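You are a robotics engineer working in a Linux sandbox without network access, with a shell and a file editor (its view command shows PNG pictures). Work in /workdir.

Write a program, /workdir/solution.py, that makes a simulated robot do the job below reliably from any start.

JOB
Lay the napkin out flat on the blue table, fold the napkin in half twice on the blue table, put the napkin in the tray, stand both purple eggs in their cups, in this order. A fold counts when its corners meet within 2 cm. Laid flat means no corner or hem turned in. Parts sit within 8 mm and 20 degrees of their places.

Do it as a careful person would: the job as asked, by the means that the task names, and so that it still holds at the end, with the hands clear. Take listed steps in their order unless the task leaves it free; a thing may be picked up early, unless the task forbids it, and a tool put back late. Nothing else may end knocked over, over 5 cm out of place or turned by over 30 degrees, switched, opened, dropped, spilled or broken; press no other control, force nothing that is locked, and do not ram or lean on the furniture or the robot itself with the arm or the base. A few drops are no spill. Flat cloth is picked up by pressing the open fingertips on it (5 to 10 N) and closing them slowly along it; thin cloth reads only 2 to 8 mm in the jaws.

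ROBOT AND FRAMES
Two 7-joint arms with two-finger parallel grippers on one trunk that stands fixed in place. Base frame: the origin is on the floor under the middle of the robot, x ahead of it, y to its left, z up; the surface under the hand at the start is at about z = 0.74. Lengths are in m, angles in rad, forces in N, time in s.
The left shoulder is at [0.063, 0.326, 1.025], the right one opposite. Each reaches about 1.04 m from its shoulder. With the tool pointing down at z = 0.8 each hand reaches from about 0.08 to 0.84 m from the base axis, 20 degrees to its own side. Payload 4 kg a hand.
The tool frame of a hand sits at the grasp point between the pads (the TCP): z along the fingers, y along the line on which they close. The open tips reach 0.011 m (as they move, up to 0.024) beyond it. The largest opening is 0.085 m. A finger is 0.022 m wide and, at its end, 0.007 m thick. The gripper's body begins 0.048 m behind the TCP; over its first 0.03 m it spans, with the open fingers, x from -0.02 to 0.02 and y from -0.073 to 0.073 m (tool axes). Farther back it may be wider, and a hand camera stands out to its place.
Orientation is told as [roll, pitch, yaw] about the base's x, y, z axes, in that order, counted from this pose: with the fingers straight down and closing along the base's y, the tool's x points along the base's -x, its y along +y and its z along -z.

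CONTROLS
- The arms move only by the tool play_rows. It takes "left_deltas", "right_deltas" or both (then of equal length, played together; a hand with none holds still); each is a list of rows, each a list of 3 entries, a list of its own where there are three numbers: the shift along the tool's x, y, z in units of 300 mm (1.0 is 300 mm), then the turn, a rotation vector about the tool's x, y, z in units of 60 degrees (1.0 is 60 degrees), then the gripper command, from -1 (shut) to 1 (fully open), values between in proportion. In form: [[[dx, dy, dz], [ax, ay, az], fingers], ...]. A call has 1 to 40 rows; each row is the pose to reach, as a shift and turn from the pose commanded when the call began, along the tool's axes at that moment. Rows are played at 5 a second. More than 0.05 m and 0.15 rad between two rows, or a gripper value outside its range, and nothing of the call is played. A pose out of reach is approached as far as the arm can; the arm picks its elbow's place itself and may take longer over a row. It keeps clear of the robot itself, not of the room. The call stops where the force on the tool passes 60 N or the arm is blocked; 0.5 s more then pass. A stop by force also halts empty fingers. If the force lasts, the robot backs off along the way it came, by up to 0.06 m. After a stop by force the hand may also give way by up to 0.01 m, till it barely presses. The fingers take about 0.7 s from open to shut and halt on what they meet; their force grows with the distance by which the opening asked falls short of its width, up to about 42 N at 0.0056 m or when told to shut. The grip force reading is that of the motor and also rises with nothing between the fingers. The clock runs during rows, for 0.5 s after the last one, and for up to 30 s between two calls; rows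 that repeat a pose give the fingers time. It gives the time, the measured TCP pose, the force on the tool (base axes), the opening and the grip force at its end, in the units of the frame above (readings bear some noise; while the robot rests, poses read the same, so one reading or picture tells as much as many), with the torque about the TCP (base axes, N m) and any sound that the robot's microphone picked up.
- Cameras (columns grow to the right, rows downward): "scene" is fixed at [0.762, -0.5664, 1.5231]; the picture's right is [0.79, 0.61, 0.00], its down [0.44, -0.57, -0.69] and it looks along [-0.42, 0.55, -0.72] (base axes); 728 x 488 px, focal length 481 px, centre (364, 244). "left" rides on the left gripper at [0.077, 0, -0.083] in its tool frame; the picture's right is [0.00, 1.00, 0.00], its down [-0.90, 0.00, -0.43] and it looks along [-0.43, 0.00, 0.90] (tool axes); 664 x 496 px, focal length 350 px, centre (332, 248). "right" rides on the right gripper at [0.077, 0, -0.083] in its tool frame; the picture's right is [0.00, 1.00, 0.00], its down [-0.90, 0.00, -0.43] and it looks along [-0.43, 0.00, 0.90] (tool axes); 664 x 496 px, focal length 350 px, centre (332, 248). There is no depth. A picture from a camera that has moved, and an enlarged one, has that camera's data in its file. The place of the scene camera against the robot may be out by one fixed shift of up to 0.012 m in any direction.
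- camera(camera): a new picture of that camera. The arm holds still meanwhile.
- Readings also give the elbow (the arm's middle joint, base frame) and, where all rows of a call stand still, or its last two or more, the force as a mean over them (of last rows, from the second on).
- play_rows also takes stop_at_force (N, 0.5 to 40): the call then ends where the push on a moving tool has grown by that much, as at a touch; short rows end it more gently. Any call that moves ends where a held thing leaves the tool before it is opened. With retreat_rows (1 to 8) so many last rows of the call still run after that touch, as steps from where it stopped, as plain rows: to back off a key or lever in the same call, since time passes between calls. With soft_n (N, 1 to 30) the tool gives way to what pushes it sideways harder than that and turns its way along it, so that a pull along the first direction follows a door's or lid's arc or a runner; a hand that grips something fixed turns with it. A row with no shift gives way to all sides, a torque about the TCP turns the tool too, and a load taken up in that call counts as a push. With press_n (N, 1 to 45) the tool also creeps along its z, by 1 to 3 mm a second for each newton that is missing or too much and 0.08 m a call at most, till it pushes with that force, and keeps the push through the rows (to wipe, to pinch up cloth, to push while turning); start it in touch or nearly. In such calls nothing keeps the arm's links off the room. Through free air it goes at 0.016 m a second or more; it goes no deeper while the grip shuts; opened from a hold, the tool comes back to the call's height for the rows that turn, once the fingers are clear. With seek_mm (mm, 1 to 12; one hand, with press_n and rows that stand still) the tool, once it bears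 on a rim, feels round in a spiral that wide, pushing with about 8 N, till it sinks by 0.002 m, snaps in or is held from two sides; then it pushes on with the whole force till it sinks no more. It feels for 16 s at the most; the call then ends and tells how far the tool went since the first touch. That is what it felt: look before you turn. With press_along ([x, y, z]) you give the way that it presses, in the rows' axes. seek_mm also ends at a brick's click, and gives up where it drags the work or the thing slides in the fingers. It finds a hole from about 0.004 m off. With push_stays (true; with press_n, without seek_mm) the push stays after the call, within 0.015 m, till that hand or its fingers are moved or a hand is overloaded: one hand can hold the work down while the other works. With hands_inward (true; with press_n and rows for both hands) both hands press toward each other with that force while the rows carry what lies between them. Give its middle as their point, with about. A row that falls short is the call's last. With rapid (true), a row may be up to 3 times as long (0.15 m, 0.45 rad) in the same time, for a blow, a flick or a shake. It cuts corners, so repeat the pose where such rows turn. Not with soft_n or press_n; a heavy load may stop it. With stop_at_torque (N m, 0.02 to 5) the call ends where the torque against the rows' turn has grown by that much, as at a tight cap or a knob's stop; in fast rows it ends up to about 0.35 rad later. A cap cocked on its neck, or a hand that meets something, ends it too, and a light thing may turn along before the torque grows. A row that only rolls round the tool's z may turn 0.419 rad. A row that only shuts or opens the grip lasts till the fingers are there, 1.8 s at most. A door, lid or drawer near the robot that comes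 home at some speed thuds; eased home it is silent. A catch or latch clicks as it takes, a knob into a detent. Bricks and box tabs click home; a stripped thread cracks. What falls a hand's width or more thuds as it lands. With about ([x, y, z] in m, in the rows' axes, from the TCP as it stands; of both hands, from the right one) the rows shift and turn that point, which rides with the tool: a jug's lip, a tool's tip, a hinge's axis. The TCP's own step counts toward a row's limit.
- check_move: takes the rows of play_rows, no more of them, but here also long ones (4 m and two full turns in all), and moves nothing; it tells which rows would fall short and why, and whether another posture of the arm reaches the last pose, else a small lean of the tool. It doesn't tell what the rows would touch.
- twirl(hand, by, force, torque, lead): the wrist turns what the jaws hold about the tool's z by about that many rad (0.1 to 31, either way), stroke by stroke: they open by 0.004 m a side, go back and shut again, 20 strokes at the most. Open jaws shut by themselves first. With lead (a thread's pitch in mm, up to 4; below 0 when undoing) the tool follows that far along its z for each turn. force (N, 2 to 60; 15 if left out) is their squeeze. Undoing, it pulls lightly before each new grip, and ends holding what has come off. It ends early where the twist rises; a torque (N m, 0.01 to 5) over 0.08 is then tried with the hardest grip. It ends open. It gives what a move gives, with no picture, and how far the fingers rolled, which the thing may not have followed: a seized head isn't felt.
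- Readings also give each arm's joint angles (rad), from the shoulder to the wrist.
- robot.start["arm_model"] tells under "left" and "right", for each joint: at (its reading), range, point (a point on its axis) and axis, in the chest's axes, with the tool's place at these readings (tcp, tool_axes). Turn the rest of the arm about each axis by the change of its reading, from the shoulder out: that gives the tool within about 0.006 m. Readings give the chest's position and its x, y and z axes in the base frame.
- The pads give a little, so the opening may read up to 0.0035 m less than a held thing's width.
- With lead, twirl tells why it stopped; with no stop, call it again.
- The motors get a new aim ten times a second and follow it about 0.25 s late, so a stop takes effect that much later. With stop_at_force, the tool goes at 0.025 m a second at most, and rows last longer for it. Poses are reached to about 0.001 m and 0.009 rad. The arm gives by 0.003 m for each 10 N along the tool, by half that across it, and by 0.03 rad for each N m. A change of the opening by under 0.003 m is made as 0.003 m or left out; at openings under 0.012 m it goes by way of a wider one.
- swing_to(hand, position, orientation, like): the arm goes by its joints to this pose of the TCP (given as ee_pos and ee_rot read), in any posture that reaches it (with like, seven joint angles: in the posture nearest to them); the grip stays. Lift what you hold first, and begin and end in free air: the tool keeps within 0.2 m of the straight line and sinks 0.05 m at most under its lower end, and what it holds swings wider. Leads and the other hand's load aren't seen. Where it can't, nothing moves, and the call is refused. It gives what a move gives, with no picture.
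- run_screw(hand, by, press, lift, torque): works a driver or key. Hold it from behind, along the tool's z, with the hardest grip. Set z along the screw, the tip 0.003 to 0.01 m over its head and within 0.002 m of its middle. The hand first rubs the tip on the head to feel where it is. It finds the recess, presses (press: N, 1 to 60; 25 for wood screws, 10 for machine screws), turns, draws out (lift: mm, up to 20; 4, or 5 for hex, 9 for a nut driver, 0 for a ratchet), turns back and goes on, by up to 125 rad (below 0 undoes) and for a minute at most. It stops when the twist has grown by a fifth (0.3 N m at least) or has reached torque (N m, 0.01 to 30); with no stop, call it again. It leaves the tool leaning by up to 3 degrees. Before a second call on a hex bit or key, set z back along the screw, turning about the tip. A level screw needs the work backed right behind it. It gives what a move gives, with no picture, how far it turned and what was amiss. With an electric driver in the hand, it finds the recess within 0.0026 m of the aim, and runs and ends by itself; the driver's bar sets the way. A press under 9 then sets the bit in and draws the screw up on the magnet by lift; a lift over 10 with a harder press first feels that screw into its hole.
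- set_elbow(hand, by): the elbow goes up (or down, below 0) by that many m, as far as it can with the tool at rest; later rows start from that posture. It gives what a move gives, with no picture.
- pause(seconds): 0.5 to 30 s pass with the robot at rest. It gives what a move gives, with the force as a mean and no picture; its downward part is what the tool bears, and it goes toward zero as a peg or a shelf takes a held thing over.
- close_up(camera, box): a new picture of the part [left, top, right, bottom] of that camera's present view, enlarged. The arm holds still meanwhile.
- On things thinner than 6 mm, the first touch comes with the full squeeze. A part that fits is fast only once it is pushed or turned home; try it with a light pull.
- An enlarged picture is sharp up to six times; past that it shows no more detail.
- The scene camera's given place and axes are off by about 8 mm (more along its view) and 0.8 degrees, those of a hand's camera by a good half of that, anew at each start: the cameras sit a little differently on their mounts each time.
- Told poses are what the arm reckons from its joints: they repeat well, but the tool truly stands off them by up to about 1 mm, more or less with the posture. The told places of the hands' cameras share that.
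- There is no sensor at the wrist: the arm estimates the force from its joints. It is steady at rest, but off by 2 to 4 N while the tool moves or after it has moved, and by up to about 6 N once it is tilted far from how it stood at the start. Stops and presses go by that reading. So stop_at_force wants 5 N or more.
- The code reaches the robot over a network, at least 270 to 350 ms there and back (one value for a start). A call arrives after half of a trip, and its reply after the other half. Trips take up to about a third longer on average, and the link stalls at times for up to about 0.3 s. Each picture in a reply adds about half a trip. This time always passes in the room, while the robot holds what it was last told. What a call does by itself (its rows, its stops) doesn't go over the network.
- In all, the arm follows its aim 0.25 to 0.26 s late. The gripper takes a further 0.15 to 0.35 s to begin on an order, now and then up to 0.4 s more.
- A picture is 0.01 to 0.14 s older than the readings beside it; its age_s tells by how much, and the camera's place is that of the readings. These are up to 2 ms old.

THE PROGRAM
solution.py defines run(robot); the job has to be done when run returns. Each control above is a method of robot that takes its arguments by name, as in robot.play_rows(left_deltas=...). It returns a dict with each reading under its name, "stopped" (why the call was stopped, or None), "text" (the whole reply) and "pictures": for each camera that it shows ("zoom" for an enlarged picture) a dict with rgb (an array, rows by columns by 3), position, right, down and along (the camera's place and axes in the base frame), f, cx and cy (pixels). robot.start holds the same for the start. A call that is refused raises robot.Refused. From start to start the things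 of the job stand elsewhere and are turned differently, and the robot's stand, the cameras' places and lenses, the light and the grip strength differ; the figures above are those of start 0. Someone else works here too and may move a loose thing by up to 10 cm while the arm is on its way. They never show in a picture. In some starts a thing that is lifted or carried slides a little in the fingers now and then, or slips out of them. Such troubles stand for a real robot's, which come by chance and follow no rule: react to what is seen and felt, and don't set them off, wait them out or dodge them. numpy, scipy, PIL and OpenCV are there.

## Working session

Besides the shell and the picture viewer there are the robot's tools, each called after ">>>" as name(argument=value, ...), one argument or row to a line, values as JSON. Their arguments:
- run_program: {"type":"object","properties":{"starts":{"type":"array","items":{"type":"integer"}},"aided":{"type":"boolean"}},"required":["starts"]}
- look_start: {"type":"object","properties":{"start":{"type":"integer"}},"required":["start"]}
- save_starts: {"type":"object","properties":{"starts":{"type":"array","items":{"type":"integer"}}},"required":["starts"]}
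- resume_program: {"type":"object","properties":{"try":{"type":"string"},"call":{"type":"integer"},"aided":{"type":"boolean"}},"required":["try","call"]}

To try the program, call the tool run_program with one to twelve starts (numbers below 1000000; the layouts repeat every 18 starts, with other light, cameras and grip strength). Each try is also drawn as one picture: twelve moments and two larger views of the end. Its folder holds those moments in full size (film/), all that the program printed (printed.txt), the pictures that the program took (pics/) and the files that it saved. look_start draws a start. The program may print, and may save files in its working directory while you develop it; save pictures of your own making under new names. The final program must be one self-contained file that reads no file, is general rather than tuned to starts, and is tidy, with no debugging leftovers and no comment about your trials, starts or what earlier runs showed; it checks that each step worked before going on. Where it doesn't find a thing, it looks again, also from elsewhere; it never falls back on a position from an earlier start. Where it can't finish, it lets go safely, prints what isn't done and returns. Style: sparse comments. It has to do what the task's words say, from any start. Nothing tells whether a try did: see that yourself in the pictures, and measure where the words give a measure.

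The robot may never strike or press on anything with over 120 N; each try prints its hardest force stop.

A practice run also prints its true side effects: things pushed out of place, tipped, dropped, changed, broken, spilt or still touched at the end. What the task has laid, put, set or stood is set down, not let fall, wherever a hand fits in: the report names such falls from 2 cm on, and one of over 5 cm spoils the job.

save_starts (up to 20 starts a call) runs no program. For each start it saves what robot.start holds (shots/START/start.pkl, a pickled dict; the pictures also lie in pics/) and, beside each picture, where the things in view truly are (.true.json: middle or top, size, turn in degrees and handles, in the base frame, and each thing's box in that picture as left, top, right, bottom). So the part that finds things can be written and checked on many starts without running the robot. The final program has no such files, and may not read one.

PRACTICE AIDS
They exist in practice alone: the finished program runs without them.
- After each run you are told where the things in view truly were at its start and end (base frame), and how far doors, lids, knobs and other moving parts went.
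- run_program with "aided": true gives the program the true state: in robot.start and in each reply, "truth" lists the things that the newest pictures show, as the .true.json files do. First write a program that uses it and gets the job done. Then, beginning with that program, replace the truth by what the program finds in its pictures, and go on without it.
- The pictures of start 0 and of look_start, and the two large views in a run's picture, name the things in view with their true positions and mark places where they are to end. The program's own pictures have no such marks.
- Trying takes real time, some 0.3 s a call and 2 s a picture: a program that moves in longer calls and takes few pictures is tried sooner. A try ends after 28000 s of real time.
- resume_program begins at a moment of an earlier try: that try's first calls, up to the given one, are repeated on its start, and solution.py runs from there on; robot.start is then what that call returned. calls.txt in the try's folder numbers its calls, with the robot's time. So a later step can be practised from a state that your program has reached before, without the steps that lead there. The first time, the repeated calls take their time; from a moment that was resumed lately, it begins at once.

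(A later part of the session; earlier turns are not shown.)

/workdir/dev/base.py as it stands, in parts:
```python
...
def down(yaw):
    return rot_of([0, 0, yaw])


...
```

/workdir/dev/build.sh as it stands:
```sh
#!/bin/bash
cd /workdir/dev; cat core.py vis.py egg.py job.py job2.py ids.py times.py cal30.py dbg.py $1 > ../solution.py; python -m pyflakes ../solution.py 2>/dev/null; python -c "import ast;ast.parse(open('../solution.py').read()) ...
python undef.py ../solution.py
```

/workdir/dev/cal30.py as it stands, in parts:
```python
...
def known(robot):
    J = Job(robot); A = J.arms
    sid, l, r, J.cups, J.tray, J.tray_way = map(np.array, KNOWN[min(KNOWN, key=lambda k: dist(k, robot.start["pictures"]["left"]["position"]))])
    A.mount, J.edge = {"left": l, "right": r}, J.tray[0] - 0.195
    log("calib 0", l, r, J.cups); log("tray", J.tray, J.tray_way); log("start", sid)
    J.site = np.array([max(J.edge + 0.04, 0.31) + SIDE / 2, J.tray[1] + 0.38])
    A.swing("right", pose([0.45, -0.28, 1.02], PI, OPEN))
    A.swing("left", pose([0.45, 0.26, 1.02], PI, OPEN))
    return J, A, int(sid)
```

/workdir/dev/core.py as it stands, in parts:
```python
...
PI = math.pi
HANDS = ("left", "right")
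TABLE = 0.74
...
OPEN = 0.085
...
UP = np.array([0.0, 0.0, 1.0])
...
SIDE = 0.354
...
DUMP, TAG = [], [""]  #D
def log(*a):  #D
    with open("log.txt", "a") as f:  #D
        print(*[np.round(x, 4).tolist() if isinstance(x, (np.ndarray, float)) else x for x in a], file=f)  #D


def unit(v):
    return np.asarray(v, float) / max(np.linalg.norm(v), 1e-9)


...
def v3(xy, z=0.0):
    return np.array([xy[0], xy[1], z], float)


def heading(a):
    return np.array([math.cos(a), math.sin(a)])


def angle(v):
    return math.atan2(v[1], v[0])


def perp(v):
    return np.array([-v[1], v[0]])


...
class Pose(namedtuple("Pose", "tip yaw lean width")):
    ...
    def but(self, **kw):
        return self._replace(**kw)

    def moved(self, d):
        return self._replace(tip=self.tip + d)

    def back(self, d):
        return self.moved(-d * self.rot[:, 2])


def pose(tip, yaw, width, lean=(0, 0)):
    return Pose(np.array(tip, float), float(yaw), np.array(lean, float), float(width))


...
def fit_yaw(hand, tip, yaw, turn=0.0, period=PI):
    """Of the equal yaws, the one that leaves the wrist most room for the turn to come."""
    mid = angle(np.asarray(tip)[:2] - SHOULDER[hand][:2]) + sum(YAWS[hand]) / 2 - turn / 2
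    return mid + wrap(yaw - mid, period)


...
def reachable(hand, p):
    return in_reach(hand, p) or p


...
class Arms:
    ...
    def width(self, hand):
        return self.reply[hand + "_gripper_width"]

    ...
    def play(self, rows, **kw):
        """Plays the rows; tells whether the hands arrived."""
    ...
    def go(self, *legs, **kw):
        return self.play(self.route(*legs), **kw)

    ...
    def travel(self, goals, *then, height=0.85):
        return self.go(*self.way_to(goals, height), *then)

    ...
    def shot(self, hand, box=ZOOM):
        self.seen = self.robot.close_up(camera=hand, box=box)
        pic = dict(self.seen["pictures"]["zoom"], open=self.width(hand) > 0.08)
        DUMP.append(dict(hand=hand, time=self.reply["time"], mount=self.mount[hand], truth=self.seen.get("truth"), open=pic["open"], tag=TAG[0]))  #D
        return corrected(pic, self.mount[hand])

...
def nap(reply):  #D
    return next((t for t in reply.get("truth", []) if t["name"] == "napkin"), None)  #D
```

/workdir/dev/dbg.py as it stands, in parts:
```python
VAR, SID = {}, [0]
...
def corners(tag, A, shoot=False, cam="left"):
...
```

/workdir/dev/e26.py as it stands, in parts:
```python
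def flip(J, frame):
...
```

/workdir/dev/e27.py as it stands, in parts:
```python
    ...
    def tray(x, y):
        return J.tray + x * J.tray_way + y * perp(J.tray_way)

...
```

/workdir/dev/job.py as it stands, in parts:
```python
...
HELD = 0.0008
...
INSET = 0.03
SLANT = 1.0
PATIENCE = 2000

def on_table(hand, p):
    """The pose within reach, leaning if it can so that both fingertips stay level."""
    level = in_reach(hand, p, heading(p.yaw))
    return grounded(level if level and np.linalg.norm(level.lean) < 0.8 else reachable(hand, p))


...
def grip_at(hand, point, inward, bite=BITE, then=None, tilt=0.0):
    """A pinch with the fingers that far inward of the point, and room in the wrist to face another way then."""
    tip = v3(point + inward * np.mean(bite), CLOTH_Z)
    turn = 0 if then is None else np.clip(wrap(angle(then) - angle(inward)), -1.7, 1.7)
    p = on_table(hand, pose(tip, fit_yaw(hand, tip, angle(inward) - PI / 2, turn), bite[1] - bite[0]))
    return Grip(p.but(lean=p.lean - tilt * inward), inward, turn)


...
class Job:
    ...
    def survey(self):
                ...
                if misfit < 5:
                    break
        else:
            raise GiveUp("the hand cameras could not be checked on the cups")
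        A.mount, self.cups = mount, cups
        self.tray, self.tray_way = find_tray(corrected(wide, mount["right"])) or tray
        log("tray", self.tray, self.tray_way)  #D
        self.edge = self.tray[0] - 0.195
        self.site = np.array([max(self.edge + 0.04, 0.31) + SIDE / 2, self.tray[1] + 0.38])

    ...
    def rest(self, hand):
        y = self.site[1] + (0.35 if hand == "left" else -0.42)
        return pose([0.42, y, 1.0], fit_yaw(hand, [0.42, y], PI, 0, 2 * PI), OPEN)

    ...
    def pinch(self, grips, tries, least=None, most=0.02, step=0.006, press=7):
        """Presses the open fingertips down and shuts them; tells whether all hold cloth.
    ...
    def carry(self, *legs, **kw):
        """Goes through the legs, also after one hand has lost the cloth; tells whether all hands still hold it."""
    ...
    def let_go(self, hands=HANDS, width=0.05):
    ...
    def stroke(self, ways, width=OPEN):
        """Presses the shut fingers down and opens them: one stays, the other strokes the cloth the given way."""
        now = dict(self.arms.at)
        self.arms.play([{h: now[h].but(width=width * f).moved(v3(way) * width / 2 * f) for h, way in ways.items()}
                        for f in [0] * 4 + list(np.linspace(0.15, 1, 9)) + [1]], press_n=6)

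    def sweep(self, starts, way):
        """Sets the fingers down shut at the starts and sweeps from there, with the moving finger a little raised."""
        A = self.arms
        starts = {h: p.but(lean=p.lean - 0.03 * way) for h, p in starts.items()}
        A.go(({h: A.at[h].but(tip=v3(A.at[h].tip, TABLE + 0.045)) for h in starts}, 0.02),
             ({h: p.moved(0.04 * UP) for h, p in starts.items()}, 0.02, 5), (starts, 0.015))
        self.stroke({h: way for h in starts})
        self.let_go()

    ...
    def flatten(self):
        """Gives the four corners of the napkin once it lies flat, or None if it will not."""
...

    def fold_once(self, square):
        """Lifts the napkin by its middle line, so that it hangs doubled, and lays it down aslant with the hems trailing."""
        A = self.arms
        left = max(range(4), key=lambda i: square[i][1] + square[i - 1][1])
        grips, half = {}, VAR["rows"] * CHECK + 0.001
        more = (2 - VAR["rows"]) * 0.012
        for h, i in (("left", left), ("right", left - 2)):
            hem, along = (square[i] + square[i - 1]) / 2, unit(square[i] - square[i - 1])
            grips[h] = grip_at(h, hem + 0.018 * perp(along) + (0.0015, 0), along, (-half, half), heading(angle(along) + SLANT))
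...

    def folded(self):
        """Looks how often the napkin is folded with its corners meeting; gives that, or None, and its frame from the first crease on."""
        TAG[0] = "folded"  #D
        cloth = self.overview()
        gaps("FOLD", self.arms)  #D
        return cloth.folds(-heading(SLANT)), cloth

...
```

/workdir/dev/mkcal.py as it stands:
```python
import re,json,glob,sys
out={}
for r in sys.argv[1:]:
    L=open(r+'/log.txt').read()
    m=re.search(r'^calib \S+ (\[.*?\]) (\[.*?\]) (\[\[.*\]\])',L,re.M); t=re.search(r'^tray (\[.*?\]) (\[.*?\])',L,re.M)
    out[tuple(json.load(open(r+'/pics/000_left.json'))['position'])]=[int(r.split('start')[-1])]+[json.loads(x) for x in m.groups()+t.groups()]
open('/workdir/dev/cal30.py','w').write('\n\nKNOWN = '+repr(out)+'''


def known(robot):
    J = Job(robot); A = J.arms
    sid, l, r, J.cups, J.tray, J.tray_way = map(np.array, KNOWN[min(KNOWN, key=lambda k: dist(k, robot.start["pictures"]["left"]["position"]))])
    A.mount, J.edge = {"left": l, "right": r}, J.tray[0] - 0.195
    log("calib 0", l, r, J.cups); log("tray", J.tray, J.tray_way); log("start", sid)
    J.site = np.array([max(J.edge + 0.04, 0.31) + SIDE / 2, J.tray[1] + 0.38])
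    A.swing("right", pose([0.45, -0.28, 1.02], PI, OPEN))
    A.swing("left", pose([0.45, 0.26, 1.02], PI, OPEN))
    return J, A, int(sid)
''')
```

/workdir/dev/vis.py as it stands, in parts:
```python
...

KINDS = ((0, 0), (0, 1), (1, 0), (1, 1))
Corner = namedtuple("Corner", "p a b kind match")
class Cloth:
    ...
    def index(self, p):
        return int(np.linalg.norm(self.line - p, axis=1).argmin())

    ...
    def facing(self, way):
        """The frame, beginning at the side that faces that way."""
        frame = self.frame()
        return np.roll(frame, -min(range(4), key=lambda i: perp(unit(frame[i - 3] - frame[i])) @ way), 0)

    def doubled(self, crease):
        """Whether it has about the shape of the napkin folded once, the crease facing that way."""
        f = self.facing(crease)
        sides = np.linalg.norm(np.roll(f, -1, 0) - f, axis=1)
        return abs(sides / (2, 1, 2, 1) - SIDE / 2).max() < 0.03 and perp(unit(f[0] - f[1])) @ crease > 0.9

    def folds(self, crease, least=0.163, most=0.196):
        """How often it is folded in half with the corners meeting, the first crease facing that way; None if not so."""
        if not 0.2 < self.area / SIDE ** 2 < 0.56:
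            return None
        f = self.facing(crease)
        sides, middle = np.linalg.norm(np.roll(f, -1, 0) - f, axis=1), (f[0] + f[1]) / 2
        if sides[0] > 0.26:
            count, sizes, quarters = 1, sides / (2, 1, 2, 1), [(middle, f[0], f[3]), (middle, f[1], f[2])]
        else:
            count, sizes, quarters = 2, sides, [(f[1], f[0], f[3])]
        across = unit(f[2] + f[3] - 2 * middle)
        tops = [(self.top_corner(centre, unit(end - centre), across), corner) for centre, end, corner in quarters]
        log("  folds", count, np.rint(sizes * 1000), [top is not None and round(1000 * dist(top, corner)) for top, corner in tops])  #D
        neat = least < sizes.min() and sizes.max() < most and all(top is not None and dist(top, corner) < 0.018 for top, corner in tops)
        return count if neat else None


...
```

```bash
cd /workdir/dev; python - <<'E'
import re
s=open('job.py').read()
a=s.index("    def fold_once(self, square):"); b=s.index("    def folded(self):")
new='''    def flip(self, starts, goals, least):
        """Takes the hem at the starts over to the goals on the opposite hem; tells whether it got there."""
        A = self.arms
        along = unit(sum(goals.values()) - sum(starts.values()))
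        grips = {h: grip_at(h, p, along, (-0.005, 0.038)) for h, p in starts.items()}
        lead = VAR.get("lead", 0)

        def over(t, z):
            return {h: reachable(h, g.pose.moved(v3(0.0215 * along + (goals[h] - starts[h] - 0.068 * along) * t, z - 0.001)).but(
                lean=g.pose.lean + along * lead * t * t)) for h, g in grips.items()}

        tilted = {h: g._replace(pose=g.pose.but(lean=g.pose.lean - 0.05 * along)) for h, g in grips.items()}
        if not (self.pinch(tilted, [(0, 0, 1)], least) and self.carry((over(0.08, 0.04), 0.025), (over(0.2, 0.08), 0.025), (over(0.2, 0.08), 1, 2))
                and all(A.width(h) > least[h] for h in starts)):
            log("  missed", [A.width(h) for h in starts])  #D
            A.go((over(0, 0.004), 0.015))
            self.stroke({h: -along for h in starts}, 0.06)
            self.let_go(starts)
            return False
        pair("lifted", A, True)  #D
        arc = [(over(t, z), 0.025) for t, z in ((0.3, 0.095), (0.5, 0.11), (0.75, 0.085), (0.9, 0.045))]
        if not self.carry(*arc, (over(1, 0.01), 0.015)):
            self.let_go(starts)
            return False
        pair("carried", A, True)  #D
        if lead:
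            now = dict(A.at)
            A.play([{h: now[h].but(width=0.03).moved(v3(along * 0.004, 0.006)) for h in starts}] * 3 + [{h: now[h].but(width=0.03).moved(v3(along * 0.004, 0.006)).back(d) for h in starts} for d in (0.015, 0.03, 0.045)])
        else:
            A.play([{h: A.at[h].but(width=OPEN) for h in starts}] * 3)
        pair("opened", A, True)  #D
        self.sweep({h: on_table(h, pose(v3(goals[h] - along * 0.06, TABLE + 0.004), g.pose.yaw, 0)) for h, g in grips.items()}, along)
        pair("swept", A, True)  #D
        return True

    def press_down(self, corners, inward, z):
        """Slides the shut fingers out over the corners, just above them, and presses them down."""
        A = self.arms

        def at(within, up):
            return {h: on_table(h, pose(v3(p + inward[h] * within, TABLE + z + up), fit_yaw(h, p, angle(inward[h]) + PI / 2), 0)) for h, p in corners.items()}

        A.travel(at(0.07, 0.035), (at(0.055, 0.006), 0.012), (at(0.02, 0), 0.008), height=0.79)
        A.play([{h: A.at[h] for h in corners}] * 5, press_n=6)
        A.go({h: A.at[h].back(0.05) for h in corners})
        pair("pressed", A, True)  #D

    def fold_once(self, square):
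        """Turns the far half over onto the near half."""
        f = begun_at(square, FAR)
        hem = unit(f[1] - f[0])
        mark(self.arms, f[3], unit(f[3] - f[0]), [(f[0], f[3]), (f[1], f[2])])  #D
        inset = VAR.get("inset", INSET)
        starts, goals = ({"left": p - inset * hem, "right": q + inset * hem} for p, q in (f[1::-1], f[2:]))
        if self.flip(starts, goals, dict.fromkeys(HANDS, HELD)):
            self.press_down({"left": f[2], "right": f[3]}, {"left": unit(f[0] - f[2]), "right": unit(f[1] - f[3])}, 0.007)

    def fold_twice(self, f, within):
        """Turns the right end of the doubled napkin over onto its left end, held that far within the open side."""
        self.arms.travel({"right": self.rest("right")})
        across = unit(f[0] + f[1] - f[2] - f[3])
        mark(self.arms, f[2], unit(f[2] - f[3]), None)  #D
        if self.flip({"left": f[3] + within * across}, {"left": f[2] + within * across}, {"left": 0.0022}):
            self.press_down({"left": f[2]}, {"left": unit(across + unit(f[3] - f[2]))}, 0.012)

'''
s=s[:a]+new+s[b:]
s=s.replace("-heading(SLANT)","FAR").replace("SLANT = 1.0\n","FAR = np.array([1.0, 0.0])\n")
s=s.replace("self.site = np.array([max(self.edge + 0.04, 0.31) + SIDE / 2, self.tray[1] + 0.38])","self.site = np.array([max(self.edge + 0.03, 0.31) + SIDE / 2, self.tray[1] + 0.355])")
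s=s.replace("        self.stroke({h: way for h in starts})\n        self.let_go()","        self.stroke({h: way for h in starts})\n        self.let_go(starts)")
open('job.py','w').write(s)
s=open('job2.py').read(); s=s.replace("-heading(SLANT)","FAR"); open('job2.py','w').write(s)
s=open('vis.py').read()
s=s.replace('''        """The frame, beginning at the side that faces that way."""
        frame = self.frame()
        return np.roll(frame, -min(range(4), key=lambda i: perp(unit(frame[i - 3] - frame[i])) @ way), 0)
''','''        return begun_at(self.frame(), way)
''')
s=s.replace('''KINDS = ((0, 0)''','''def begun_at(frame, way):
    """The anticlockwise corners, beginning at the side that faces that way."""
    return np.roll(frame, -min(range(4), key=lambda i: perp(unit(frame[i - 3] - frame[i])) @ way), 0)


KINDS = ((0, 0)''')
s=s.replace("count, sizes, quarters = 2, sides, [(f[1], f[0], f[3])]","count, sizes, quarters = 2, sides, [(f[0], f[1], f[2])]")
open('vis.py','w').write(s)
for n in ('dbg.py','cal30.py','ids.py','mkcal.py'):
    s=open(n).read(); s=s.replace("J.edge + 0.04","J.edge + 0.03").replace("J.tray[1] + 0.38","J.tray[1] + 0.355"); open(n,'w').write(s)
open('dbg.py','a').write('''

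MARK = {}


def mark(A, origin, along, pairs):
    T = nap(A.seen)
    MARK.clear()
    if T:
        c = np.array(T["own_corners"])
        a = (c[:, :2] - origin) @ along
        moving, fixed = [i for i in range(4) if a[i] < -0.17], [i for i in range(4) if a[i] >= -0.17]
        if pairs:
            moving.sort(key=lambda i: -c[i, 1]); fixed.sort(key=lambda i: -c[i, 1])
        else:
            moving.sort(key=lambda i: -c[i, 2]); fixed.sort(key=lambda i: c[i, 2]); fixed = fixed[:1] * 2 + fixed[1:]
        MARK.update(c=c, along=along, moving=moving, fixed=fixed)


def pair(tag, A, shoot=False, cam="left"):
    if shoot:
        TAG[0] = tag
        A.shot(cam)
    T = nap(A.seen)
    if T and MARK:
        c, al = np.array(T["own_corners"]), MARK["along"]
        M = np.array([v3(al), v3(perp(al)), UP])
        f = lambda v: str(np.rint(M @ v * 1000).astype(int).tolist()).replace(" ", "")
        log("  @" + tag, *[f(c[i] - c[j]) for i, j in zip(MARK["moving"], MARK["fixed"])], "B", *[f(c[j] - MARK["c"][j]) for j in MARK["fixed"][-2:]], [A.width(h) for h in HANDS if A.width(h) < 0.02])
''')
E
cat > m8.py <<'E'


def main(robot):
    J, A, sid = known(robot)
    VAR.update(limit=250)
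    square = J.flatten()
    if square is None:
        return
    VAR.update(lead=0.5 * (sid % 2))
    log("VARIANT", VAR)
    J.fold_once(square)
    folds, cloth = J.folded()
    if cloth.doubled(FAR):
        VAR.update(lead=0, within=(0.06, 0.075, 0.09)[sid // 2 % 3])
        log("VARIANT", VAR)
        J.fold_twice(cloth.facing(FAR), VAR["within"])
        J.folded()
E
./build.sh m8.py; python mk.py 15 "
sq=J.site+0.177*np.array([(1,-1),(1,1),(-1,1),(-1,-1)])
J.fold_once(sq)
f=J.site+0.177*np.array([(0,-1),(0,1),(-1,1),(-1,-1)])
J.fold_twice(f,0.075)
"
```

```text
undefined: {}
4.3 17 [0.726, 0.422, 0.77, 0.05, 0.0, 1.571, 0.043] [0.726, 0.116, 0.77, -0.062, 0.74, -1.595, 0.043]
7.8 13 [0.704, 0.422, 0.77, 0.05, 0.0, 1.571, 0.003] [0.704, 0.116, 0.77, -0.062, 0.74, -1.595, 0.003] press_n
10.1 7 [0.646, 0.422, 0.844, 0.0, 0.0, 1.571, 0.043] [0.646, 0.12, 0.845, 0.0, 0.74, -1.571, 0.043]
12.4 7 [0.703, 0.422, 0.768, 0.0, 0.0, 1.571, 0.043] [0.703, 0.12, 0.769, 0.0, 0.74, -1.571, 0.043]
16.1 14 [0.733, 0.422, 0.768, 0.0, 0.0, 1.571, 0.06] [0.733, 0.12, 0.769, 0.0, 0.74, -1.571, 0.06] press_n
18.2 6 [0.733, 0.422, 0.828, 0.0, 0.0, 1.571, 0.06] [0.733, 0.079, 0.813, 0.0, 0.74, -1.571, 0.06]
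22.3 16 [0.42, -0.145, 1.024, 0.0, 0.0, 3.142, 0.085]
26.2 15 [0.462, 0.113, 0.77, -0.05, -0.0, 3.142, 0.043]
29.7 13 [0.462, 0.135, 0.77, -0.05, -0.0, 3.142, 0.003] press_n
32.0 7 [0.462, 0.193, 0.844, -0.0, 0.0, 3.142, 0.043]
34.3 7 [0.462, 0.136, 0.768, -0.0, 0.0, 3.142, 0.043]
38.0 14 [0.462, 0.106, 0.768, -0.0, 0.0, 3.142, 0.06] press_n
40.1 6 [0.462, 0.106, 0.828, -0.0, 0.0, 3.142, 0.06]
```

```bash
cd /workdir/dev; python - <<'E'
s=open('job.py').read()
s=s.replace("""                lean=g.pose.lean + along * lead * t * t)) for h""","""                lean=g.pose.lean + along * lead * t * t, width=0)) for h""")
open('job.py','w').write(s)
E
./build.sh m8.py; python mk.py 15 "
sq=J.site+0.177*np.array([(1,-1),(1,1),(-1,1),(-1,-1)])
VAR['lead']=0.5
J.fold_once(sq)
VAR['lead']=0
f=J.site+0.177*np.array([(0,-1),(0,1),(-1,1),(-1,-1)])
J.fold_twice(f,0.075)
"; for r in ../runs/068_*; do echo $r $(grep -m1 ^ROWS -B3 $r/log.txt | grep overview | cut -d' ' -f2); done; for r in ../runs/067_*; do echo $r $(grep -m1 -B1 "^FOLD" $r/log.txt | grep FOLD| cut -d' ' -f2); done;  for r in ../runs/057_*; do echo $r $(grep -m1 -B1 "^FOLD" $r/log.txt | grep FOLD| cut -d' ' -f2); done
```

```text
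undefined: {}
4.3 17 [0.726, 0.422, 0.77, 0.05, 0.0, 1.571, 0.043] [0.726, 0.116, 0.77, -0.062, 0.74, -1.595, 0.043]
7.8 13 [0.704, 0.422, 0.77, 0.05, 0.0, 1.571, 0.003] [0.704, 0.116, 0.77, -0.062, 0.74, -1.595, 0.003] press_n
10.1 7 [0.645, 0.422, 0.844, -0.02, 0.0, 1.571, 0.003] [0.645, 0.12, 0.845, 0.025, 0.74, -1.561, 0.003]
14.2 16 [0.405, 0.422, 0.771, -0.5, 0.0, 1.571, 0.003] [0.407, 0.121, 0.772, 0.608, 0.702, -1.342, 0.003]
16.3 6 [0.38, 0.422, 0.817, -0.5, 0.0, 1.571, 0.03] [0.383, 0.091, 0.807, 0.608, 0.702, -1.342, 0.03]
19.6 12 [0.448, 0.422, 0.768, 0.03, 0.0, 1.571, 0.003] [0.448, 0.128, 0.768, -0.03, 0.0, -1.571, 0.003]
23.3 14 [0.405, 0.422, 0.768, 0.03, 0.0, 1.571, 0.085] [0.405, 0.128, 0.768, -0.03, 0.0, -1.571, 0.085] press_n
25.4 6 [0.407, 0.422, 0.828, 0.03, 0.0, 1.571, 0.085] [0.407, 0.128, 0.828, -0.03, 0.0, -1.571, 0.085]
29.7 17 [0.433, 0.405, 0.815, -0.002, -0.003, -2.604, 0.009] [0.433, 0.145, 0.815, -0.002, 0.002, -0.868, 0.009]
32.8 11 [0.401, 0.438, 0.771, 0.0, 0.0, -2.356, 0.003] [0.401, 0.112, 0.771, 0.0, -0.0, -0.785, 0.003]
34.7 5 [0.401, 0.438, 0.771, 0.0, 0.0, -2.356, 0.003] [0.401, 0.112, 0.771, 0.0, -0.0, -0.785, 0.003] press_n
36.0 2 [0.401, 0.438, 0.821, 0.0, 0.0, -2.356, 0.003] [0.401, 0.112, 0.821, 0.0, -0.0, -0.785, 0.003]
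40.7 19 [0.418, -0.118, 1.008, 0.0, 0.0, -2.894, 0.076]
42.0 2 [0.42, -0.145, 1.024, -0.0, 0.0, 3.142, 0.085]
44.9 10 [0.462, 0.113, 0.77, -0.05, 0.0, 3.142, 0.043]
48.4 13 [0.462, 0.135, 0.77, -0.05, 0.0, 3.142, 0.003] press_n
50.7 7 [0.462, 0.193, 0.844, -0.0, 0.0, 3.142, 0.003]
54.8 16 [0.462, 0.422, 0.774, -0.0, 0.0, 3.142, 0.003]
56.3 3 [0.462, 0.422, 0.774, -0.0, 0.0, 3.142, 0.085]
59.2 10 [0.462, 0.391, 0.768, -0.03, 0.0, 3.142, 0.003]
62.9 14 [0.462, 0.434, 0.768, -0.03, 0.0, 3.142, 0.085] press_n
65.0 6 [0.462, 0.432, 0.828, -0.03, 0.0, 3.142, 0.085]
69.1 16 [0.401, 0.438, 0.776, -0.0, 0.0, -2.356, 0.003]
71.0 5 [0.401, 0.438, 0.776, -0.0, 0.0, -2.356, 0.003] press_n
72.3 2 [0.401, 0.438, 0.826, -0.0, 0.0, -2.356, 0.003]
../runs/068_start30 110.0
../runs/068_start31 176.5
../runs/068_start32 146.3
../runs/068_start33 148.3
../runs/068_start34 175.2
../runs/068_start35 183.9
../runs/068_start36 109.1 112.4
../runs/068_start37 176.7 179.5
../runs/068_start38 107.1
../runs/068_start39 155.7
../runs/068_start40 185.3
../runs/068_start41 112.1
../runs/067_start30 229.6
../runs/067_start31 306.6
../runs/067_start32 237.3
../runs/067_start33 308.8
../runs/067_start34 210.4
../runs/067_start35 291.6
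../runs/067_start36 169.6
../runs/067_start37 203.4
../runs/067_start38 219.8
../runs/067_start39 247.1
../runs/067_start40 246.6
../runs/067_start41 273.8
../runs/057_start18 188.9
../runs/057_start19 361.9
../runs/057_start20 192.3
../runs/057_start21 220.8
../runs/057_start22 227.5
../runs/057_start23 170.5
../runs/057_start24 439.2
../runs/057_start25 196.4
../runs/057_start26 220.9
../runs/057_start27 201.1
../runs/057_start28 194.8
../runs/057_start29 226.7
```

>>> run_program(
  starts=[30,31,32,33,34,35,36,37,38,39,40,41],
  aided=true,
)

```text
start 30: the program ran to its end; ended at 284 s after 106 calls; force stops 0; side effects: none; picture: runs/069_start30/film.png
truly, at the start (base frame, m): napkin middle [0.517, 0.199, 0.758], its own corners [[0.492, 0.151, 0.741], [0.405, 0.19, 0.751], [0.485, 0.29, 0.74], [0.679, 0.183, 0.741]], 30% lying open; blue table top [0.547, 0.298, 0.74], turned 90.0 degrees; breakfast tray top [0.402, -0.18, 0.745], turned -90.0 degrees; purple egg middle [0.627, -0.377, 0.761], turned 65.0 degrees; purple egg middle [0.32, -0.406, 0.761], turned -14.0 degrees; double egg cup middle [0.525, -0.18, 0.76], turned 90.0 degrees; tray middle [0.402, -0.18, 0.75], turned -90.0 degrees; drying stand middle [0.437, -0.365, 0.747], turned -180.0 degrees; green iced cake middle [0.367, 0.5, 0.752], turned -175.0 degrees; pink cake box right back ear middle [0.488, 0.592, 0.741], turned to 0.0 degrees (shut 90.0, open 0.0); pink cake box right side middle [0.4, 0.592, 0.741], turned to 0.0 degrees (shut 90.0, open 0.0); pink cake box right lid wing middle [0.574, 0.602, 0.741], turned to 0.0 degrees (shut 90.0, open 0.0)
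truly, at the end (base frame, m): napkin middle [0.369, 0.282, 0.743], its own corners [[0.291, 0.374, 0.751], [0.299, 0.375, 0.741], [0.297, 0.374, 0.741], [0.291, 0.377, 0.742]], 26% lying open; blue table top [0.547, 0.298, 0.74], turned 90.0 degrees; breakfast tray top [0.402, -0.18, 0.745], turned -90.0 degrees; purple egg middle [0.627, -0.377, 0.761], turned 65.0 degrees; purple egg middle [0.32, -0.406, 0.761], turned -14.0 degrees; tray middle [0.402, -0.18, 0.75], turned -90.0 degrees; double egg cup middle [0.525, -0.18, 0.76], turned 90.0 degrees; drying stand middle [0.437, -0.365, 0.747], turned -180.0 degrees
truly, parts that move: pink cake box right back ear turns from 90 (shut) to 0 (open) degrees: 0 at the start, 0 to 0 on the way, 0 at the end; pink cake box right side turns from 90 (shut) to 0 (open) degrees: 0 at the start, 0 to 0 on the way, 0 at the end; pink cake box right lid wing turns from 90 (shut) to 0 (open) degrees: 0 at the start, 0 to 0 on the way, 0 at the end; pink cake box right front ear turns from 90 (shut) to 0 (open) degrees: -0 at the start, -0 to -0 on the way, -0 at the end; pink cake box lid turns from 90 (shut) to 0 (open) degrees: -0 at the start, -0 to -0 on the way, -0 at the end; pink cake box lid flap turns from 90 (shut) to 0 (open) degrees: 0 at the start, 0 to 0 on the way, 0 at the end; pink cake box inner wall turns from 90 (shut) to 0 (open) degrees: 0 at the start, 0 to 0 on the way, 0 at the end

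start 31: the program ran to its end; ended at 301 s after 118 calls; force stops 0; side effects: none; picture: runs/069_start31/film.png
truly, at the start (base frame, m): napkin middle [0.632, 0.196, 0.759], its own corners [[0.617, 0.163, 0.74], [0.539, 0.171, 0.757], [0.574, 0.299, 0.741], [0.742, 0.216, 0.741]], 29% lying open; blue table top [0.647, 0.298, 0.74], turned 90.0 degrees; breakfast tray top [0.502, -0.18, 0.745], turned -90.0 degrees; purple egg middle [0.402, -0.371, 0.761], turned -127.0 degrees; purple egg middle [0.586, -0.405, 0.775], turned 89.0 degrees; tray middle [0.502, -0.18, 0.75], turned -90.0 degrees; double egg cup middle [0.625, -0.18, 0.76], turned 90.0 degrees; drying stand middle [0.552, -0.405, 0.747], turned 179.0 degrees; green iced cake middle [0.467, 0.5, 0.752], turned -175.0 degrees
truly, at the end (base frame, m): napkin middle [0.408, 0.268, 0.745], its own corners [[0.331, 0.358, 0.748], [0.335, 0.345, 0.762], [0.323, 0.36, 0.741], [0.352, 0.365, 0.749]], 27% lying open; blue table top [0.647, 0.298, 0.74], turned 90.0 degrees; breakfast tray top [0.502, -0.18, 0.745], turned -90.0 degrees; purple egg middle [0.402, -0.371, 0.761], turned -127.0 degrees; purple egg middle [0.586, -0.405, 0.775], turned 89.0 degrees; tray middle [0.502, -0.18, 0.75], turned -90.0 degrees; double egg cup middle [0.625, -0.18, 0.76], turned 90.0 degrees; drying stand middle [0.552, -0.405, 0.747], turned 179.0 degrees
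truly, parts that move: pink cake box right side turns from 90 (shut) to 0 (open) degrees: 0 at the start, 0 to 0 on the way, 0 at the end; pink cake box right front ear turns from 90 (shut) to 0 (open) degrees: -0 at the start, -0 to -0 on the way, -0 at the end; pink cake box right lid wing turns from 90 (shut) to 0 (open) degrees: 0 at the start, 0 to 0 on the way, 0 at the end; pink cake box front wall turns from 90 (shut) to 0 (open) degrees: -0 at the start, -0 to -0 on the way, -0 at the end; pink cake box wall top turns from 90 (shut) to 0 (open) degrees: -0 at the start, -0 to -0 on the way, -0 at the end; pink cake box inner wall turns from 90 (shut) to 0 (open) degrees: 0 at the start, 0 to 0 on the way, 0 at the end

start 32: the program ran to its end; ended at 288 s after 104 calls; force stops 0; side effects: none; picture: runs/069_start32/film.png
truly, at the start (base frame, m): napkin middle [0.544, 0.125, 0.756], its own corners [[0.512, 0.098, 0.747], [0.439, 0.131, 0.744], [0.541, 0.23, 0.741], [0.693, 0.072, 0.741]], 29% lying open; blue table top [0.547, 0.248, 0.74], turned 90.0 degrees; breakfast tray top [0.402, -0.23, 0.745], turned -90.0 degrees; purple egg middle [0.536, -0.415, 0.775], turned 86.0 degrees; purple egg middle [0.398, -0.406, 0.761], turned -51.0 degrees; double egg cup middle [0.525, -0.23, 0.76], turned 90.0 degrees; tray middle [0.402, -0.23, 0.75], turned -90.0 degrees; drying stand middle [0.57, -0.418, 0.747], turned 176.0 degrees
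truly, at the end (base frame, m): napkin middle [0.391, 0.087, 0.743], its own corners [[0.295, -0.079, 0.748], [0.316, 0.264, 0.741], [0.322, 0.264, 0.741], [0.318, -0.076, 0.744]], 48% lying open; blue table top [0.547, 0.248, 0.74], turned 90.0 degrees; breakfast tray top [0.403, -0.238, 0.745], turned -89.0 degrees; purple egg middle [0.536, -0.415, 0.775], turned 86.0 degrees; purple egg middle [0.398, -0.406, 0.761], turned -51.0 degrees; tray middle [0.403, -0.238, 0.75], turned -89.0 degrees; double egg cup middle [0.526, -0.235, 0.76], turned 91.0 degrees; drying stand middle [0.57, -0.418, 0.747], turned 176.0 degrees
truly, parts that move: pink cake box right lid wing turns from 90 (shut) to 0 (open) degrees: 0 at the start, 0 to 0 on the way, 0 at the end

start 33: the program ran to its end; ended at 219 s after 70 calls; force stops 0; side effects: none; picture: runs/069_start33/film.png
truly, at the start (base frame, m): napkin middle [0.662, 0.328, 0.759], its own corners [[0.63, 0.313, 0.741], [0.563, 0.351, 0.741], [0.654, 0.423, 0.741], [0.798, 0.253, 0.741]], 28% lying open; blue table top [0.697, 0.398, 0.74], turned 90.0 degrees; breakfast tray top [0.552, -0.08, 0.745], turned -90.0 degrees; purple egg middle [0.423, -0.273, 0.761], turned 0.0 degrees; purple egg middle [0.777, -0.271, 0.761], turned 17.0 degrees; green iced cake middle [0.517, 0.6, 0.752], turned -175.0 degrees
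truly, at the end (base frame, m): napkin middle [0.581, 0.26, 0.742], its own corners [[0.76, 0.086, 0.741], [0.744, 0.436, 0.748], [0.403, 0.437, 0.749], [0.42, 0.086, 0.755]], 97% lying open; blue table top [0.697, 0.398, 0.74], turned 90.0 degrees; breakfast tray top [0.552, -0.08, 0.745], turned -90.0 degrees; purple egg middle [0.423, -0.273, 0.761], turned 0.0 degrees; purple egg middle [0.777, -0.271, 0.761], turned 17.0 degrees; tray middle [0.552, -0.08, 0.75], turned -90.0 degrees; drying stand middle [0.587, -0.265, 0.747], turned -180.0 degrees; double egg cup middle [0.675, -0.08, 0.76], turned 90.0 degrees
truly, parts that move: pink cake box right back ear turns from 90 (shut) to 0 (open) degrees: 0 at the start, 0 to 0 on the way, 0 at the end; pink cake box right side turns from 90 (shut) to 0 (open) degrees: 0 at the start, 0 to 0 on the way, 0 at the end; pink cake box right lid wing turns from 90 (shut) to 0 (open) degrees: 0 at the start, 0 to 0 on the way, 0 at the end; pink cake box right front ear turns from 90 (shut) to 0 (open) degrees: -0 at the start, -0 to -0 on the way, -0 at the end; pink cake box back wall turns from 90 (shut) to 0 (open) degrees: -0 at the start, -0 to -0 on the way, -0 at the end; pink cake box lid turns from 90 (shut) to 0 (open) degrees: -0 at the start, -0 to -0 on the way, -0 at the end; pink cake box lid flap turns from 90 (shut) to 0 (open) degrees: 0 at the start, 0 to 0 on the way, 0 at the end; pink cake box wall top turns from 90 (shut) to 0 (open) degrees: -0 at the start, -0 to -0 on the way, -0 at the end

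start 34: the program ran to its end; ended at 201 s after 76 calls; force stops 0; side effects: none; picture: runs/069_start34/film.png
truly, at the start (base frame, m): napkin middle [0.508, 0.107, 0.756], its own corners [[0.49, 0.076, 0.74], [0.428, 0.056, 0.745], [0.402, 0.193, 0.741], [0.671, 0.115, 0.742]], 36% lying open; blue table top [0.547, 0.198, 0.74], turned 90.0 degrees; breakfast tray top [0.402, -0.28, 0.745], turned -90.0 degrees; purple egg middle [0.355, -0.54, 0.761], turned -165.0 degrees; purple egg middle [0.527, -0.501, 0.775], turned 89.0 degrees; double egg cup middle [0.525, -0.28, 0.76], turned 90.0 degrees; drying stand middle [0.493, -0.501, 0.747], turned 179.0 degrees; tray middle [0.402, -0.28, 0.75], turned -90.0 degrees; green iced cake middle [0.367, 0.4, 0.752], turned -175.0 degrees
truly, at the end (base frame, m): napkin middle [0.368, 0.157, 0.742], its own corners [[0.277, 0.23, 0.742], [0.28, 0.232, 0.741], [0.274, 0.23, 0.741], [0.278, 0.234, 0.741]], 26% lying open; blue table top [0.547, 0.198, 0.74], turned 90.0 degrees; breakfast tray top [0.402, -0.28, 0.745], turned -90.0 degrees; purple egg middle [0.355, -0.54, 0.761], turned -165.0 degrees; purple egg middle [0.527, -0.501, 0.775], turned 89.0 degrees; tray middle [0.402, -0.28, 0.75], turned -90.0 degrees; double egg cup middle [0.525, -0.28, 0.76], turned 90.0 degrees; drying stand middle [0.493, -0.501, 0.747], turned 179.0 degrees
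truly, parts that move: pink cake box right back ear turns from 90 (shut) to 0 (open) degrees: 0 at the start, 0 to 0 on the way, 0 at the end; pink cake box right side turns from 90 (shut) to 0 (open) degrees: 0 at the start, 0 to 0 on the way, 0 at the end; pink cake box right front ear turns from 90 (shut) to 0 (open) degrees: -0 at the start, -0 to -0 on the way, -0 at the end; pink cake box right lid wing turns from 90 (shut) to 0 (open) degrees: 0 at the start, 0 to 0 on the way, 0 at the end; pink cake box front wall turns from 90 (shut) to 0 (open) degrees: -0 at the start, -0 to -0 on the way, -0 at the end; pink cake box back wall turns from 90 (shut) to 0 (open) degrees: -0 at the start, -0 to -0 on the way, -0 at the end; pink cake box lid turns from 90 (shut) to 0 (open) degrees: -0 at the start, -0 to -0 on the way, -0 at the end; pink cake box inner wall turns from 90 (shut) to 0 (open) degrees: 0 at the start, 0 to 0 on the way, 0 at the end

start 35: the program ran to its end; ended at 337 s after 126 calls; force stops 0; side effects: none; picture: runs/069_start35/film.png
truly, at the start (base frame, m): napkin middle [0.564, 0.164, 0.757], its own corners [[0.535, 0.14, 0.741], [0.455, 0.169, 0.751], [0.535, 0.283, 0.741], [0.733, 0.122, 0.741]], 34% lying open; blue table top [0.697, 0.248, 0.74], turned 90.0 degrees; breakfast tray top [0.552, -0.23, 0.745], turned -90.0 degrees; purple egg middle [0.463, -0.431, 0.761], turned -137.0 degrees; purple egg middle [0.654, -0.402, 0.775], turned 89.0 degrees; tray middle [0.552, -0.23, 0.75], turned -90.0 degrees; green iced cake middle [0.517, 0.45, 0.752], turned -175.0 degrees; drying stand middle [0.62, -0.402, 0.747], turned 179.0 degrees; double egg cup middle [0.675, -0.23, 0.76], turned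 90.0 degrees
truly, at the end (base frame, m): napkin middle [0.484, 0.243, 0.745], its own corners [[0.401, 0.33, 0.741], [0.417, 0.309, 0.742], [0.387, 0.311, 0.746], [0.454, 0.281, 0.753]], 28% lying open; blue table top [0.697, 0.248, 0.74], turned 90.0 degrees; breakfast tray top [0.552, -0.23, 0.745], turned -90.0 degrees; purple egg middle [0.463, -0.431, 0.761], turned -137.0 degrees; purple egg middle [0.654, -0.402, 0.775], turned 89.0 degrees; tray middle [0.552, -0.23, 0.75], turned -90.0 degrees; drying stand middle [0.62, -0.402, 0.747], turned 179.0 degrees; double egg cup middle [0.675, -0.23, 0.76], turned 90.0 degrees
truly, parts that move: pink cake box right front ear turns from 90 (shut) to 0 (open) degrees: -0 at the start, -0 to -0 on the way, -0 at the end; pink cake box right side turns from 90 (shut) to 0 (open) degrees: 0 at the start, 0 to 0 on the way, 0 at the end; pink cake box right lid wing turns from 90 (shut) to 0 (open) degrees: 0 at the start, 0 to 0 on the way, 0 at the end; pink cake box front wall turns from 90 (shut) to 0 (open) degrees: -0 at the start, -0 to -0 on the way, -0 at the end; pink cake box inner wall turns from 90 (shut) to 0 (open) degrees: 0 at the start, 0 to 0 on the way, 0 at the end

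start 36: the program ran to its end; ended at 292 s after 108 calls; force stops 0; side effects: none; picture: runs/069_start36/film.png
truly, at the start (base frame, m): napkin middle [0.569, 0.157, 0.756], its own corners [[0.532, 0.149, 0.741], [0.465, 0.186, 0.754], [0.565, 0.277, 0.741], [0.7, 0.075, 0.741]], 31% lying open; blue table top [0.597, 0.298, 0.74], turned 90.0 degrees; breakfast tray top [0.452, -0.18, 0.745], turned -90.0 degrees; purple egg middle [0.382, -0.395, 0.775], turned 90.0 degrees; purple egg middle [0.45, -0.395, 0.775], turned 90.0 degrees; double egg cup middle [0.575, -0.18, 0.76], turned 90.0 degrees; tray middle [0.452, -0.18, 0.75], turned -90.0 degrees; drying stand middle [0.416, -0.395, 0.747], turned 180.0 degrees; green iced cake middle [0.417, 0.5, 0.752], turned -175.0 degrees
truly, at the end (base frame, m): napkin middle [0.376, 0.246, 0.742], its own corners [[0.295, 0.335, 0.745], [0.293, 0.328, 0.741], [0.289, 0.327, 0.741], [0.297, 0.336, 0.741]], 26% lying open; blue table top [0.597, 0.298, 0.74], turned 90.0 degrees; breakfast tray top [0.452, -0.18, 0.745], turned -90.0 degrees; purple egg middle [0.382, -0.395, 0.775], turned 90.0 degrees; purple egg middle [0.45, -0.395, 0.775], turned 90.0 degrees; tray middle [0.452, -0.18, 0.75], turned -90.0 degrees; drying stand middle [0.416, -0.395, 0.747], turned 180.0 degrees; double egg cup middle [0.575, -0.18, 0.76], turned 90.0 degrees
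truly, parts that move: pink cake box right side turns from 90 (shut) to 0 (open) degrees: 0 at the start, 0 to 0 on the way, 0 at the end; pink cake box right back ear turns from 90 (shut) to 0 (open) degrees: 0 at the start, 0 to 0 on the way, 0 at the end; pink cake box right lid wing turns from 90 (shut) to 0 (open) degrees: 0 at the start, 0 to 0 on the way, 0 at the end; pink cake box back wall turns from 90 (shut) to 0 (open) degrees: -0 at the start, -0 to -0 on the way, -0 at the end; pink cake box lid turns from 90 (shut) to 0 (open) degrees: -0 at the start, -0 to -0 on the way, -0 at the end; pink cake box lid flap turns from 90 (shut) to 0 (open) degrees: 0 at the start, 0 to 0 on the way, 0 at the end

start 37: the program ran to its end; ended at 263 s after 96 calls; force stops 0; side effects: none; picture: runs/069_start37/film.png
truly, at the start (base frame, m): napkin middle [0.592, 0.152, 0.757], its own corners [[0.576, 0.114, 0.741], [0.488, 0.175, 0.751], [0.522, 0.257, 0.741], [0.732, 0.102, 0.741]], 31% lying open; blue table top [0.597, 0.248, 0.74], turned 90.0 degrees; breakfast tray top [0.452, -0.23, 0.745], turned -90.0 degrees; purple egg middle [0.346, -0.41, 0.761], turned 173.0 degrees; purple egg middle [0.666, -0.392, 0.761], turned 59.0 degrees; drying stand middle [0.487, -0.415, 0.747], turned -180.0 degrees; green iced cake middle [0.417, 0.45, 0.752], turned -175.0 degrees
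truly, at the end (base frame, m): napkin middle [0.407, 0.095, 0.743], its own corners [[0.316, -0.059, 0.744], [0.425, 0.27, 0.752], [0.313, 0.274, 0.749], [0.307, -0.078, 0.748]], 52% lying open; blue table top [0.597, 0.248, 0.74], turned 90.0 degrees; breakfast tray top [0.452, -0.23, 0.745], turned -90.0 degrees; purple egg middle [0.346, -0.41, 0.761], turned 173.0 degrees; purple egg middle [0.666, -0.392, 0.761], turned 59.0 degrees; tray middle [0.452, -0.23, 0.75], turned -90.0 degrees; drying stand middle [0.487, -0.415, 0.747], turned -180.0 degrees; double egg cup middle [0.575, -0.23, 0.76], turned 90.0 degrees
truly, parts that move: pink cake box right side turns from 90 (shut) to 0 (open) degrees: 0 at the start, 0 to 0 on the way, 0 at the end; pink cake box right back ear turns from 90 (shut) to 0 (open) degrees: 0 at the start, 0 to 0 on the way, 0 at the end; pink cake box right front ear turns from 90 (shut) to 0 (open) degrees: -0 at the start, -0 to -0 on the way, -0 at the end; pink cake box right lid wing turns from 90 (shut) to 0 (open) degrees: 0 at the start, 0 to 0 on the way, 0 at the end; pink cake box back wall turns from 90 (shut) to 0 (open) degrees: -0 at the start, -0 to -0 on the way, -0 at the end; pink cake box lid turns from 90 (shut) to 0 (open) degrees: -0 at the start, -0 to -0 on the way, -0 at the end; pink cake box front wall turns from 90 (shut) to 0 (open) degrees: -0 at the start, -0 to -0 on the way, -0 at the end; pink cake box lid flap turns from 90 (shut) to 0 (open) degrees: 0 at the start, 0 to 0 on the way, 0 at the end

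start 38: the program ran to its end; ended at 194 s after 74 calls; force stops 0; side effects: none; picture: runs/069_start38/film.png
truly, at the start (base frame, m): napkin middle [0.42, 0.152, 0.759], its own corners [[0.364, 0.134, 0.741], [0.317, 0.146, 0.758], [0.375, 0.243, 0.741], [0.597, 0.137, 0.741]], 29% lying open; blue table top [0.547, 0.248, 0.74], turned 90.0 degrees; breakfast tray top [0.402, -0.23, 0.745], turned -90.0 degrees; purple egg middle [0.417, -0.407, 0.775], turned 88.0 degrees; purple egg middle [0.484, -0.41, 0.775], turned 88.0 degrees; double egg cup middle [0.525, -0.23, 0.76], turned 90.0 degrees; tray middle [0.402, -0.23, 0.75], turned -90.0 degrees; drying stand middle [0.451, -0.408, 0.747], turned 178.0 degrees
truly, at the end (base frame, m): napkin middle [0.387, 0.237, 0.745], its own corners [[0.351, 0.356, 0.747], [0.332, 0.319, 0.741], [0.304, 0.318, 0.746], [0.3, 0.33, 0.75]], 27% lying open; blue table top [0.547, 0.248, 0.74], turned 90.0 degrees; breakfast tray top [0.402, -0.23, 0.745], turned -90.0 degrees; purple egg middle [0.417, -0.407, 0.775], turned 88.0 degrees; purple egg middle [0.484, -0.41, 0.775], turned 88.0 degrees; tray middle [0.402, -0.23, 0.75], turned -90.0 degrees; double egg cup middle [0.525, -0.23, 0.76], turned 90.0 degrees; drying stand middle [0.451, -0.408, 0.747], turned 178.0 degrees

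start 39: the program ran to its end; ended at 260 s after 97 calls; force stops 0; side effects: none; picture: runs/069_start39/film.png
truly, at the start (base frame, m): napkin middle [0.646, 0.212, 0.756], its own corners [[0.609, 0.199, 0.741], [0.552, 0.261, 0.751], [0.631, 0.321, 0.741], [0.769, 0.108, 0.742]], 32% lying open; blue table top [0.697, 0.348, 0.74], turned 90.0 degrees; breakfast tray top [0.552, -0.13, 0.745], turned -90.0 degrees; purple egg middle [0.442, -0.31, 0.761], turned -150.0 degrees; purple egg middle [0.77, -0.296, 0.761], turned 133.0 degrees
truly, at the end (base frame, m): napkin middle [0.471, 0.306, 0.743], its own corners [[0.381, 0.384, 0.754], [0.382, 0.386, 0.741], [0.386, 0.383, 0.744], [0.383, 0.389, 0.746]], 26% lying open; blue table top [0.697, 0.348, 0.74], turned 90.0 degrees; breakfast tray top [0.552, -0.13, 0.745], turned -90.0 degrees; purple egg middle [0.442, -0.31, 0.761], turned -150.0 degrees; purple egg middle [0.77, -0.296, 0.761], turned 133.0 degrees; tray middle [0.552, -0.13, 0.75], turned -90.0 degrees; drying stand middle [0.587, -0.315, 0.747], turned -180.0 degrees; double egg cup middle [0.675, -0.13, 0.76], turned 90.0 degrees
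truly, parts that move: pink cake box right back ear turns from 90 (shut) to 0 (open) degrees: 0 at the start, 0 to 0 on the way, 0 at the end; pink cake box right side turns from 90 (shut) to 0 (open) degrees: 0 at the start, 0 to 0 on the way, 0 at the end; pink cake box right lid wing turns from 90 (shut) to 0 (open) degrees: 0 at the start, 0 to 0 on the way, 0 at the end; pink cake box lid turns from 90 (shut) to 0 (open) degrees: -0 at the start, -0 to -0 on the way, -0 at the end; pink cake box lid flap turns from 90 (shut) to 0 (open) degrees: 0 at the start, 0 to 0 on the way, 0 at the end

start 40: the program ran to its end; ended at 297 s after 112 calls; force stops 0; side effects: none; picture: runs/069_start40/film.png
truly, at the start (base frame, m): napkin middle [0.582, 0.205, 0.757], its own corners [[0.572, 0.151, 0.74], [0.495, 0.159, 0.745], [0.526, 0.286, 0.742], [0.756, 0.202, 0.743]], 34% lying open; blue table top [0.647, 0.248, 0.74], turned 90.0 degrees; breakfast tray top [0.502, -0.23, 0.745], turned -90.0 degrees; purple egg middle [0.716, -0.437, 0.761], turned 69.0 degrees; purple egg middle [0.542, -0.404, 0.775], turned 88.0 degrees; drying stand middle [0.508, -0.403, 0.747], turned 178.0 degrees; green iced cake middle [0.467, 0.45, 0.752], turned -175.0 degrees
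truly, at the end (base frame, m): napkin middle [0.448, 0.084, 0.742], its own corners [[0.369, -0.087, 0.758], [0.367, 0.259, 0.744], [0.354, 0.26, 0.741], [0.364, -0.093, 0.75]], 51% lying open; blue table top [0.647, 0.248, 0.74], turned 90.0 degrees; breakfast tray top [0.506, -0.245, 0.745], turned -88.0 degrees; purple egg middle [0.716, -0.437, 0.761], turned 69.0 degrees; purple egg middle [0.542, -0.404, 0.775], turned 88.0 degrees; tray middle [0.506, -0.245, 0.75], turned -88.0 degrees; drying stand middle [0.508, -0.403, 0.747], turned 178.0 degrees; double egg cup middle [0.629, -0.24, 0.76], turned 92.0 degrees
truly, parts that move: pink cake box right front ear turns from 90 (shut) to 0 (open) degrees: -0 at the start, -0 to -0 on the way, -0 at the end; pink cake box right side turns from 90 (shut) to 0 (open) degrees: 0 at the start, 0 to 0 on the way, 0 at the end; pink cake box right back ear turns from 90 (shut) to 0 (open) degrees: 0 at the start, 0 to 0 on the way, 0 at the end; pink cake box right lid wing turns from 90 (shut) to 0 (open) degrees: 0 at the start, 0 to 0 on the way, 0 at the end; pink cake box back wall turns from 90 (shut) to 0 (open) degrees: -0 at the start, -0 to -0 on the way, -0 at the end; pink cake box front wall turns from 90 (shut) to 0 (open) degrees: -0 at the start, -0 to -0 on the way, -0 at the end; pink cake box wall top turns from 90 (shut) to 0 (open) degrees: -0 at the start, -0 to -0 on the way, -0 at the end; pink cake box lid turns from 90 (shut) to 0 (open) degrees: -0 at the start, -0 to -0 on the way, -0 at the end

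start 41: the program ran to its end; ended at 265 s after 101 calls; force stops 0; side effects: none; picture: runs/069_start41/film.png
truly, at the start (base frame, m): napkin middle [0.564, 0.33, 0.757], its own corners [[0.537, 0.293, 0.741], [0.465, 0.333, 0.766], [0.503, 0.449, 0.741], [0.707, 0.273, 0.741]], 32% lying open; blue table top [0.597, 0.348, 0.74], turned 90.0 degrees; breakfast tray top [0.452, -0.13, 0.745], turned -90.0 degrees; purple egg middle [0.4, -0.347, 0.761], turned -173.0 degrees; purple egg middle [0.607, -0.322, 0.775], turned 83.0 degrees; double egg cup middle [0.575, -0.13, 0.76], turned 90.0 degrees; tray middle [0.452, -0.13, 0.75], turned -90.0 degrees; drying stand middle [0.573, -0.318, 0.747], turned 173.0 degrees; green iced cake middle [0.417, 0.55, 0.752], turned -175.0 degrees
truly, at the end (base frame, m): napkin middle [0.43, 0.319, 0.744], its own corners [[0.374, 0.433, 0.741], [0.364, 0.402, 0.742], [0.335, 0.405, 0.75], [0.433, 0.275, 0.743]], 29% lying open; blue table top [0.597, 0.348, 0.74], turned 90.0 degrees; breakfast tray top [0.452, -0.132, 0.745], turned -89.0 degrees; purple egg middle [0.4, -0.347, 0.761], turned -173.0 degrees; purple egg middle [0.607, -0.322, 0.775], turned 83.0 degrees; tray middle [0.452, -0.132, 0.75], turned -89.0 degrees; double egg cup middle [0.575, -0.131, 0.76], turned 91.0 degrees; drying stand middle [0.573, -0.318, 0.747], turned 173.0 degrees
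truly, parts that move: pink cake box right side turns from 90 (shut) to 0 (open) degrees: 0 at the start, 0 to 0 on the way, 0 at the end; pink cake box right back ear turns from 90 (shut) to 0 (open) degrees: 0 at the start, 0 to 0 on the way, 0 at the end; pink cake box right front ear turns from 90 (shut) to 0 (open) degrees: -0 at the start, -0 to -0 on the way, -0 at the end; pink cake box right lid wing turns from 90 (shut) to 0 (open) degrees: 0 at the start, 0 to 0 on the way, 0 at the end; pink cake box back wall turns from 90 (shut) to 0 (open) degrees: -0 at the start, -0 to -0 on the way, -0 at the end; pink cake box lid turns from 90 (shut) to 0 (open) degrees: -0 at the start, -0 to -0 on the way, -0 at the end; pink cake box front wall turns from 90 (shut) to 0 (open) degrees: -0 at the start, -0 to -0 on the way, -0 at the end; pink cake box inner wall turns from 90 (shut) to 0 (open) degrees: 0 at the start, 0 to 0 on the way, 0 at the end
```

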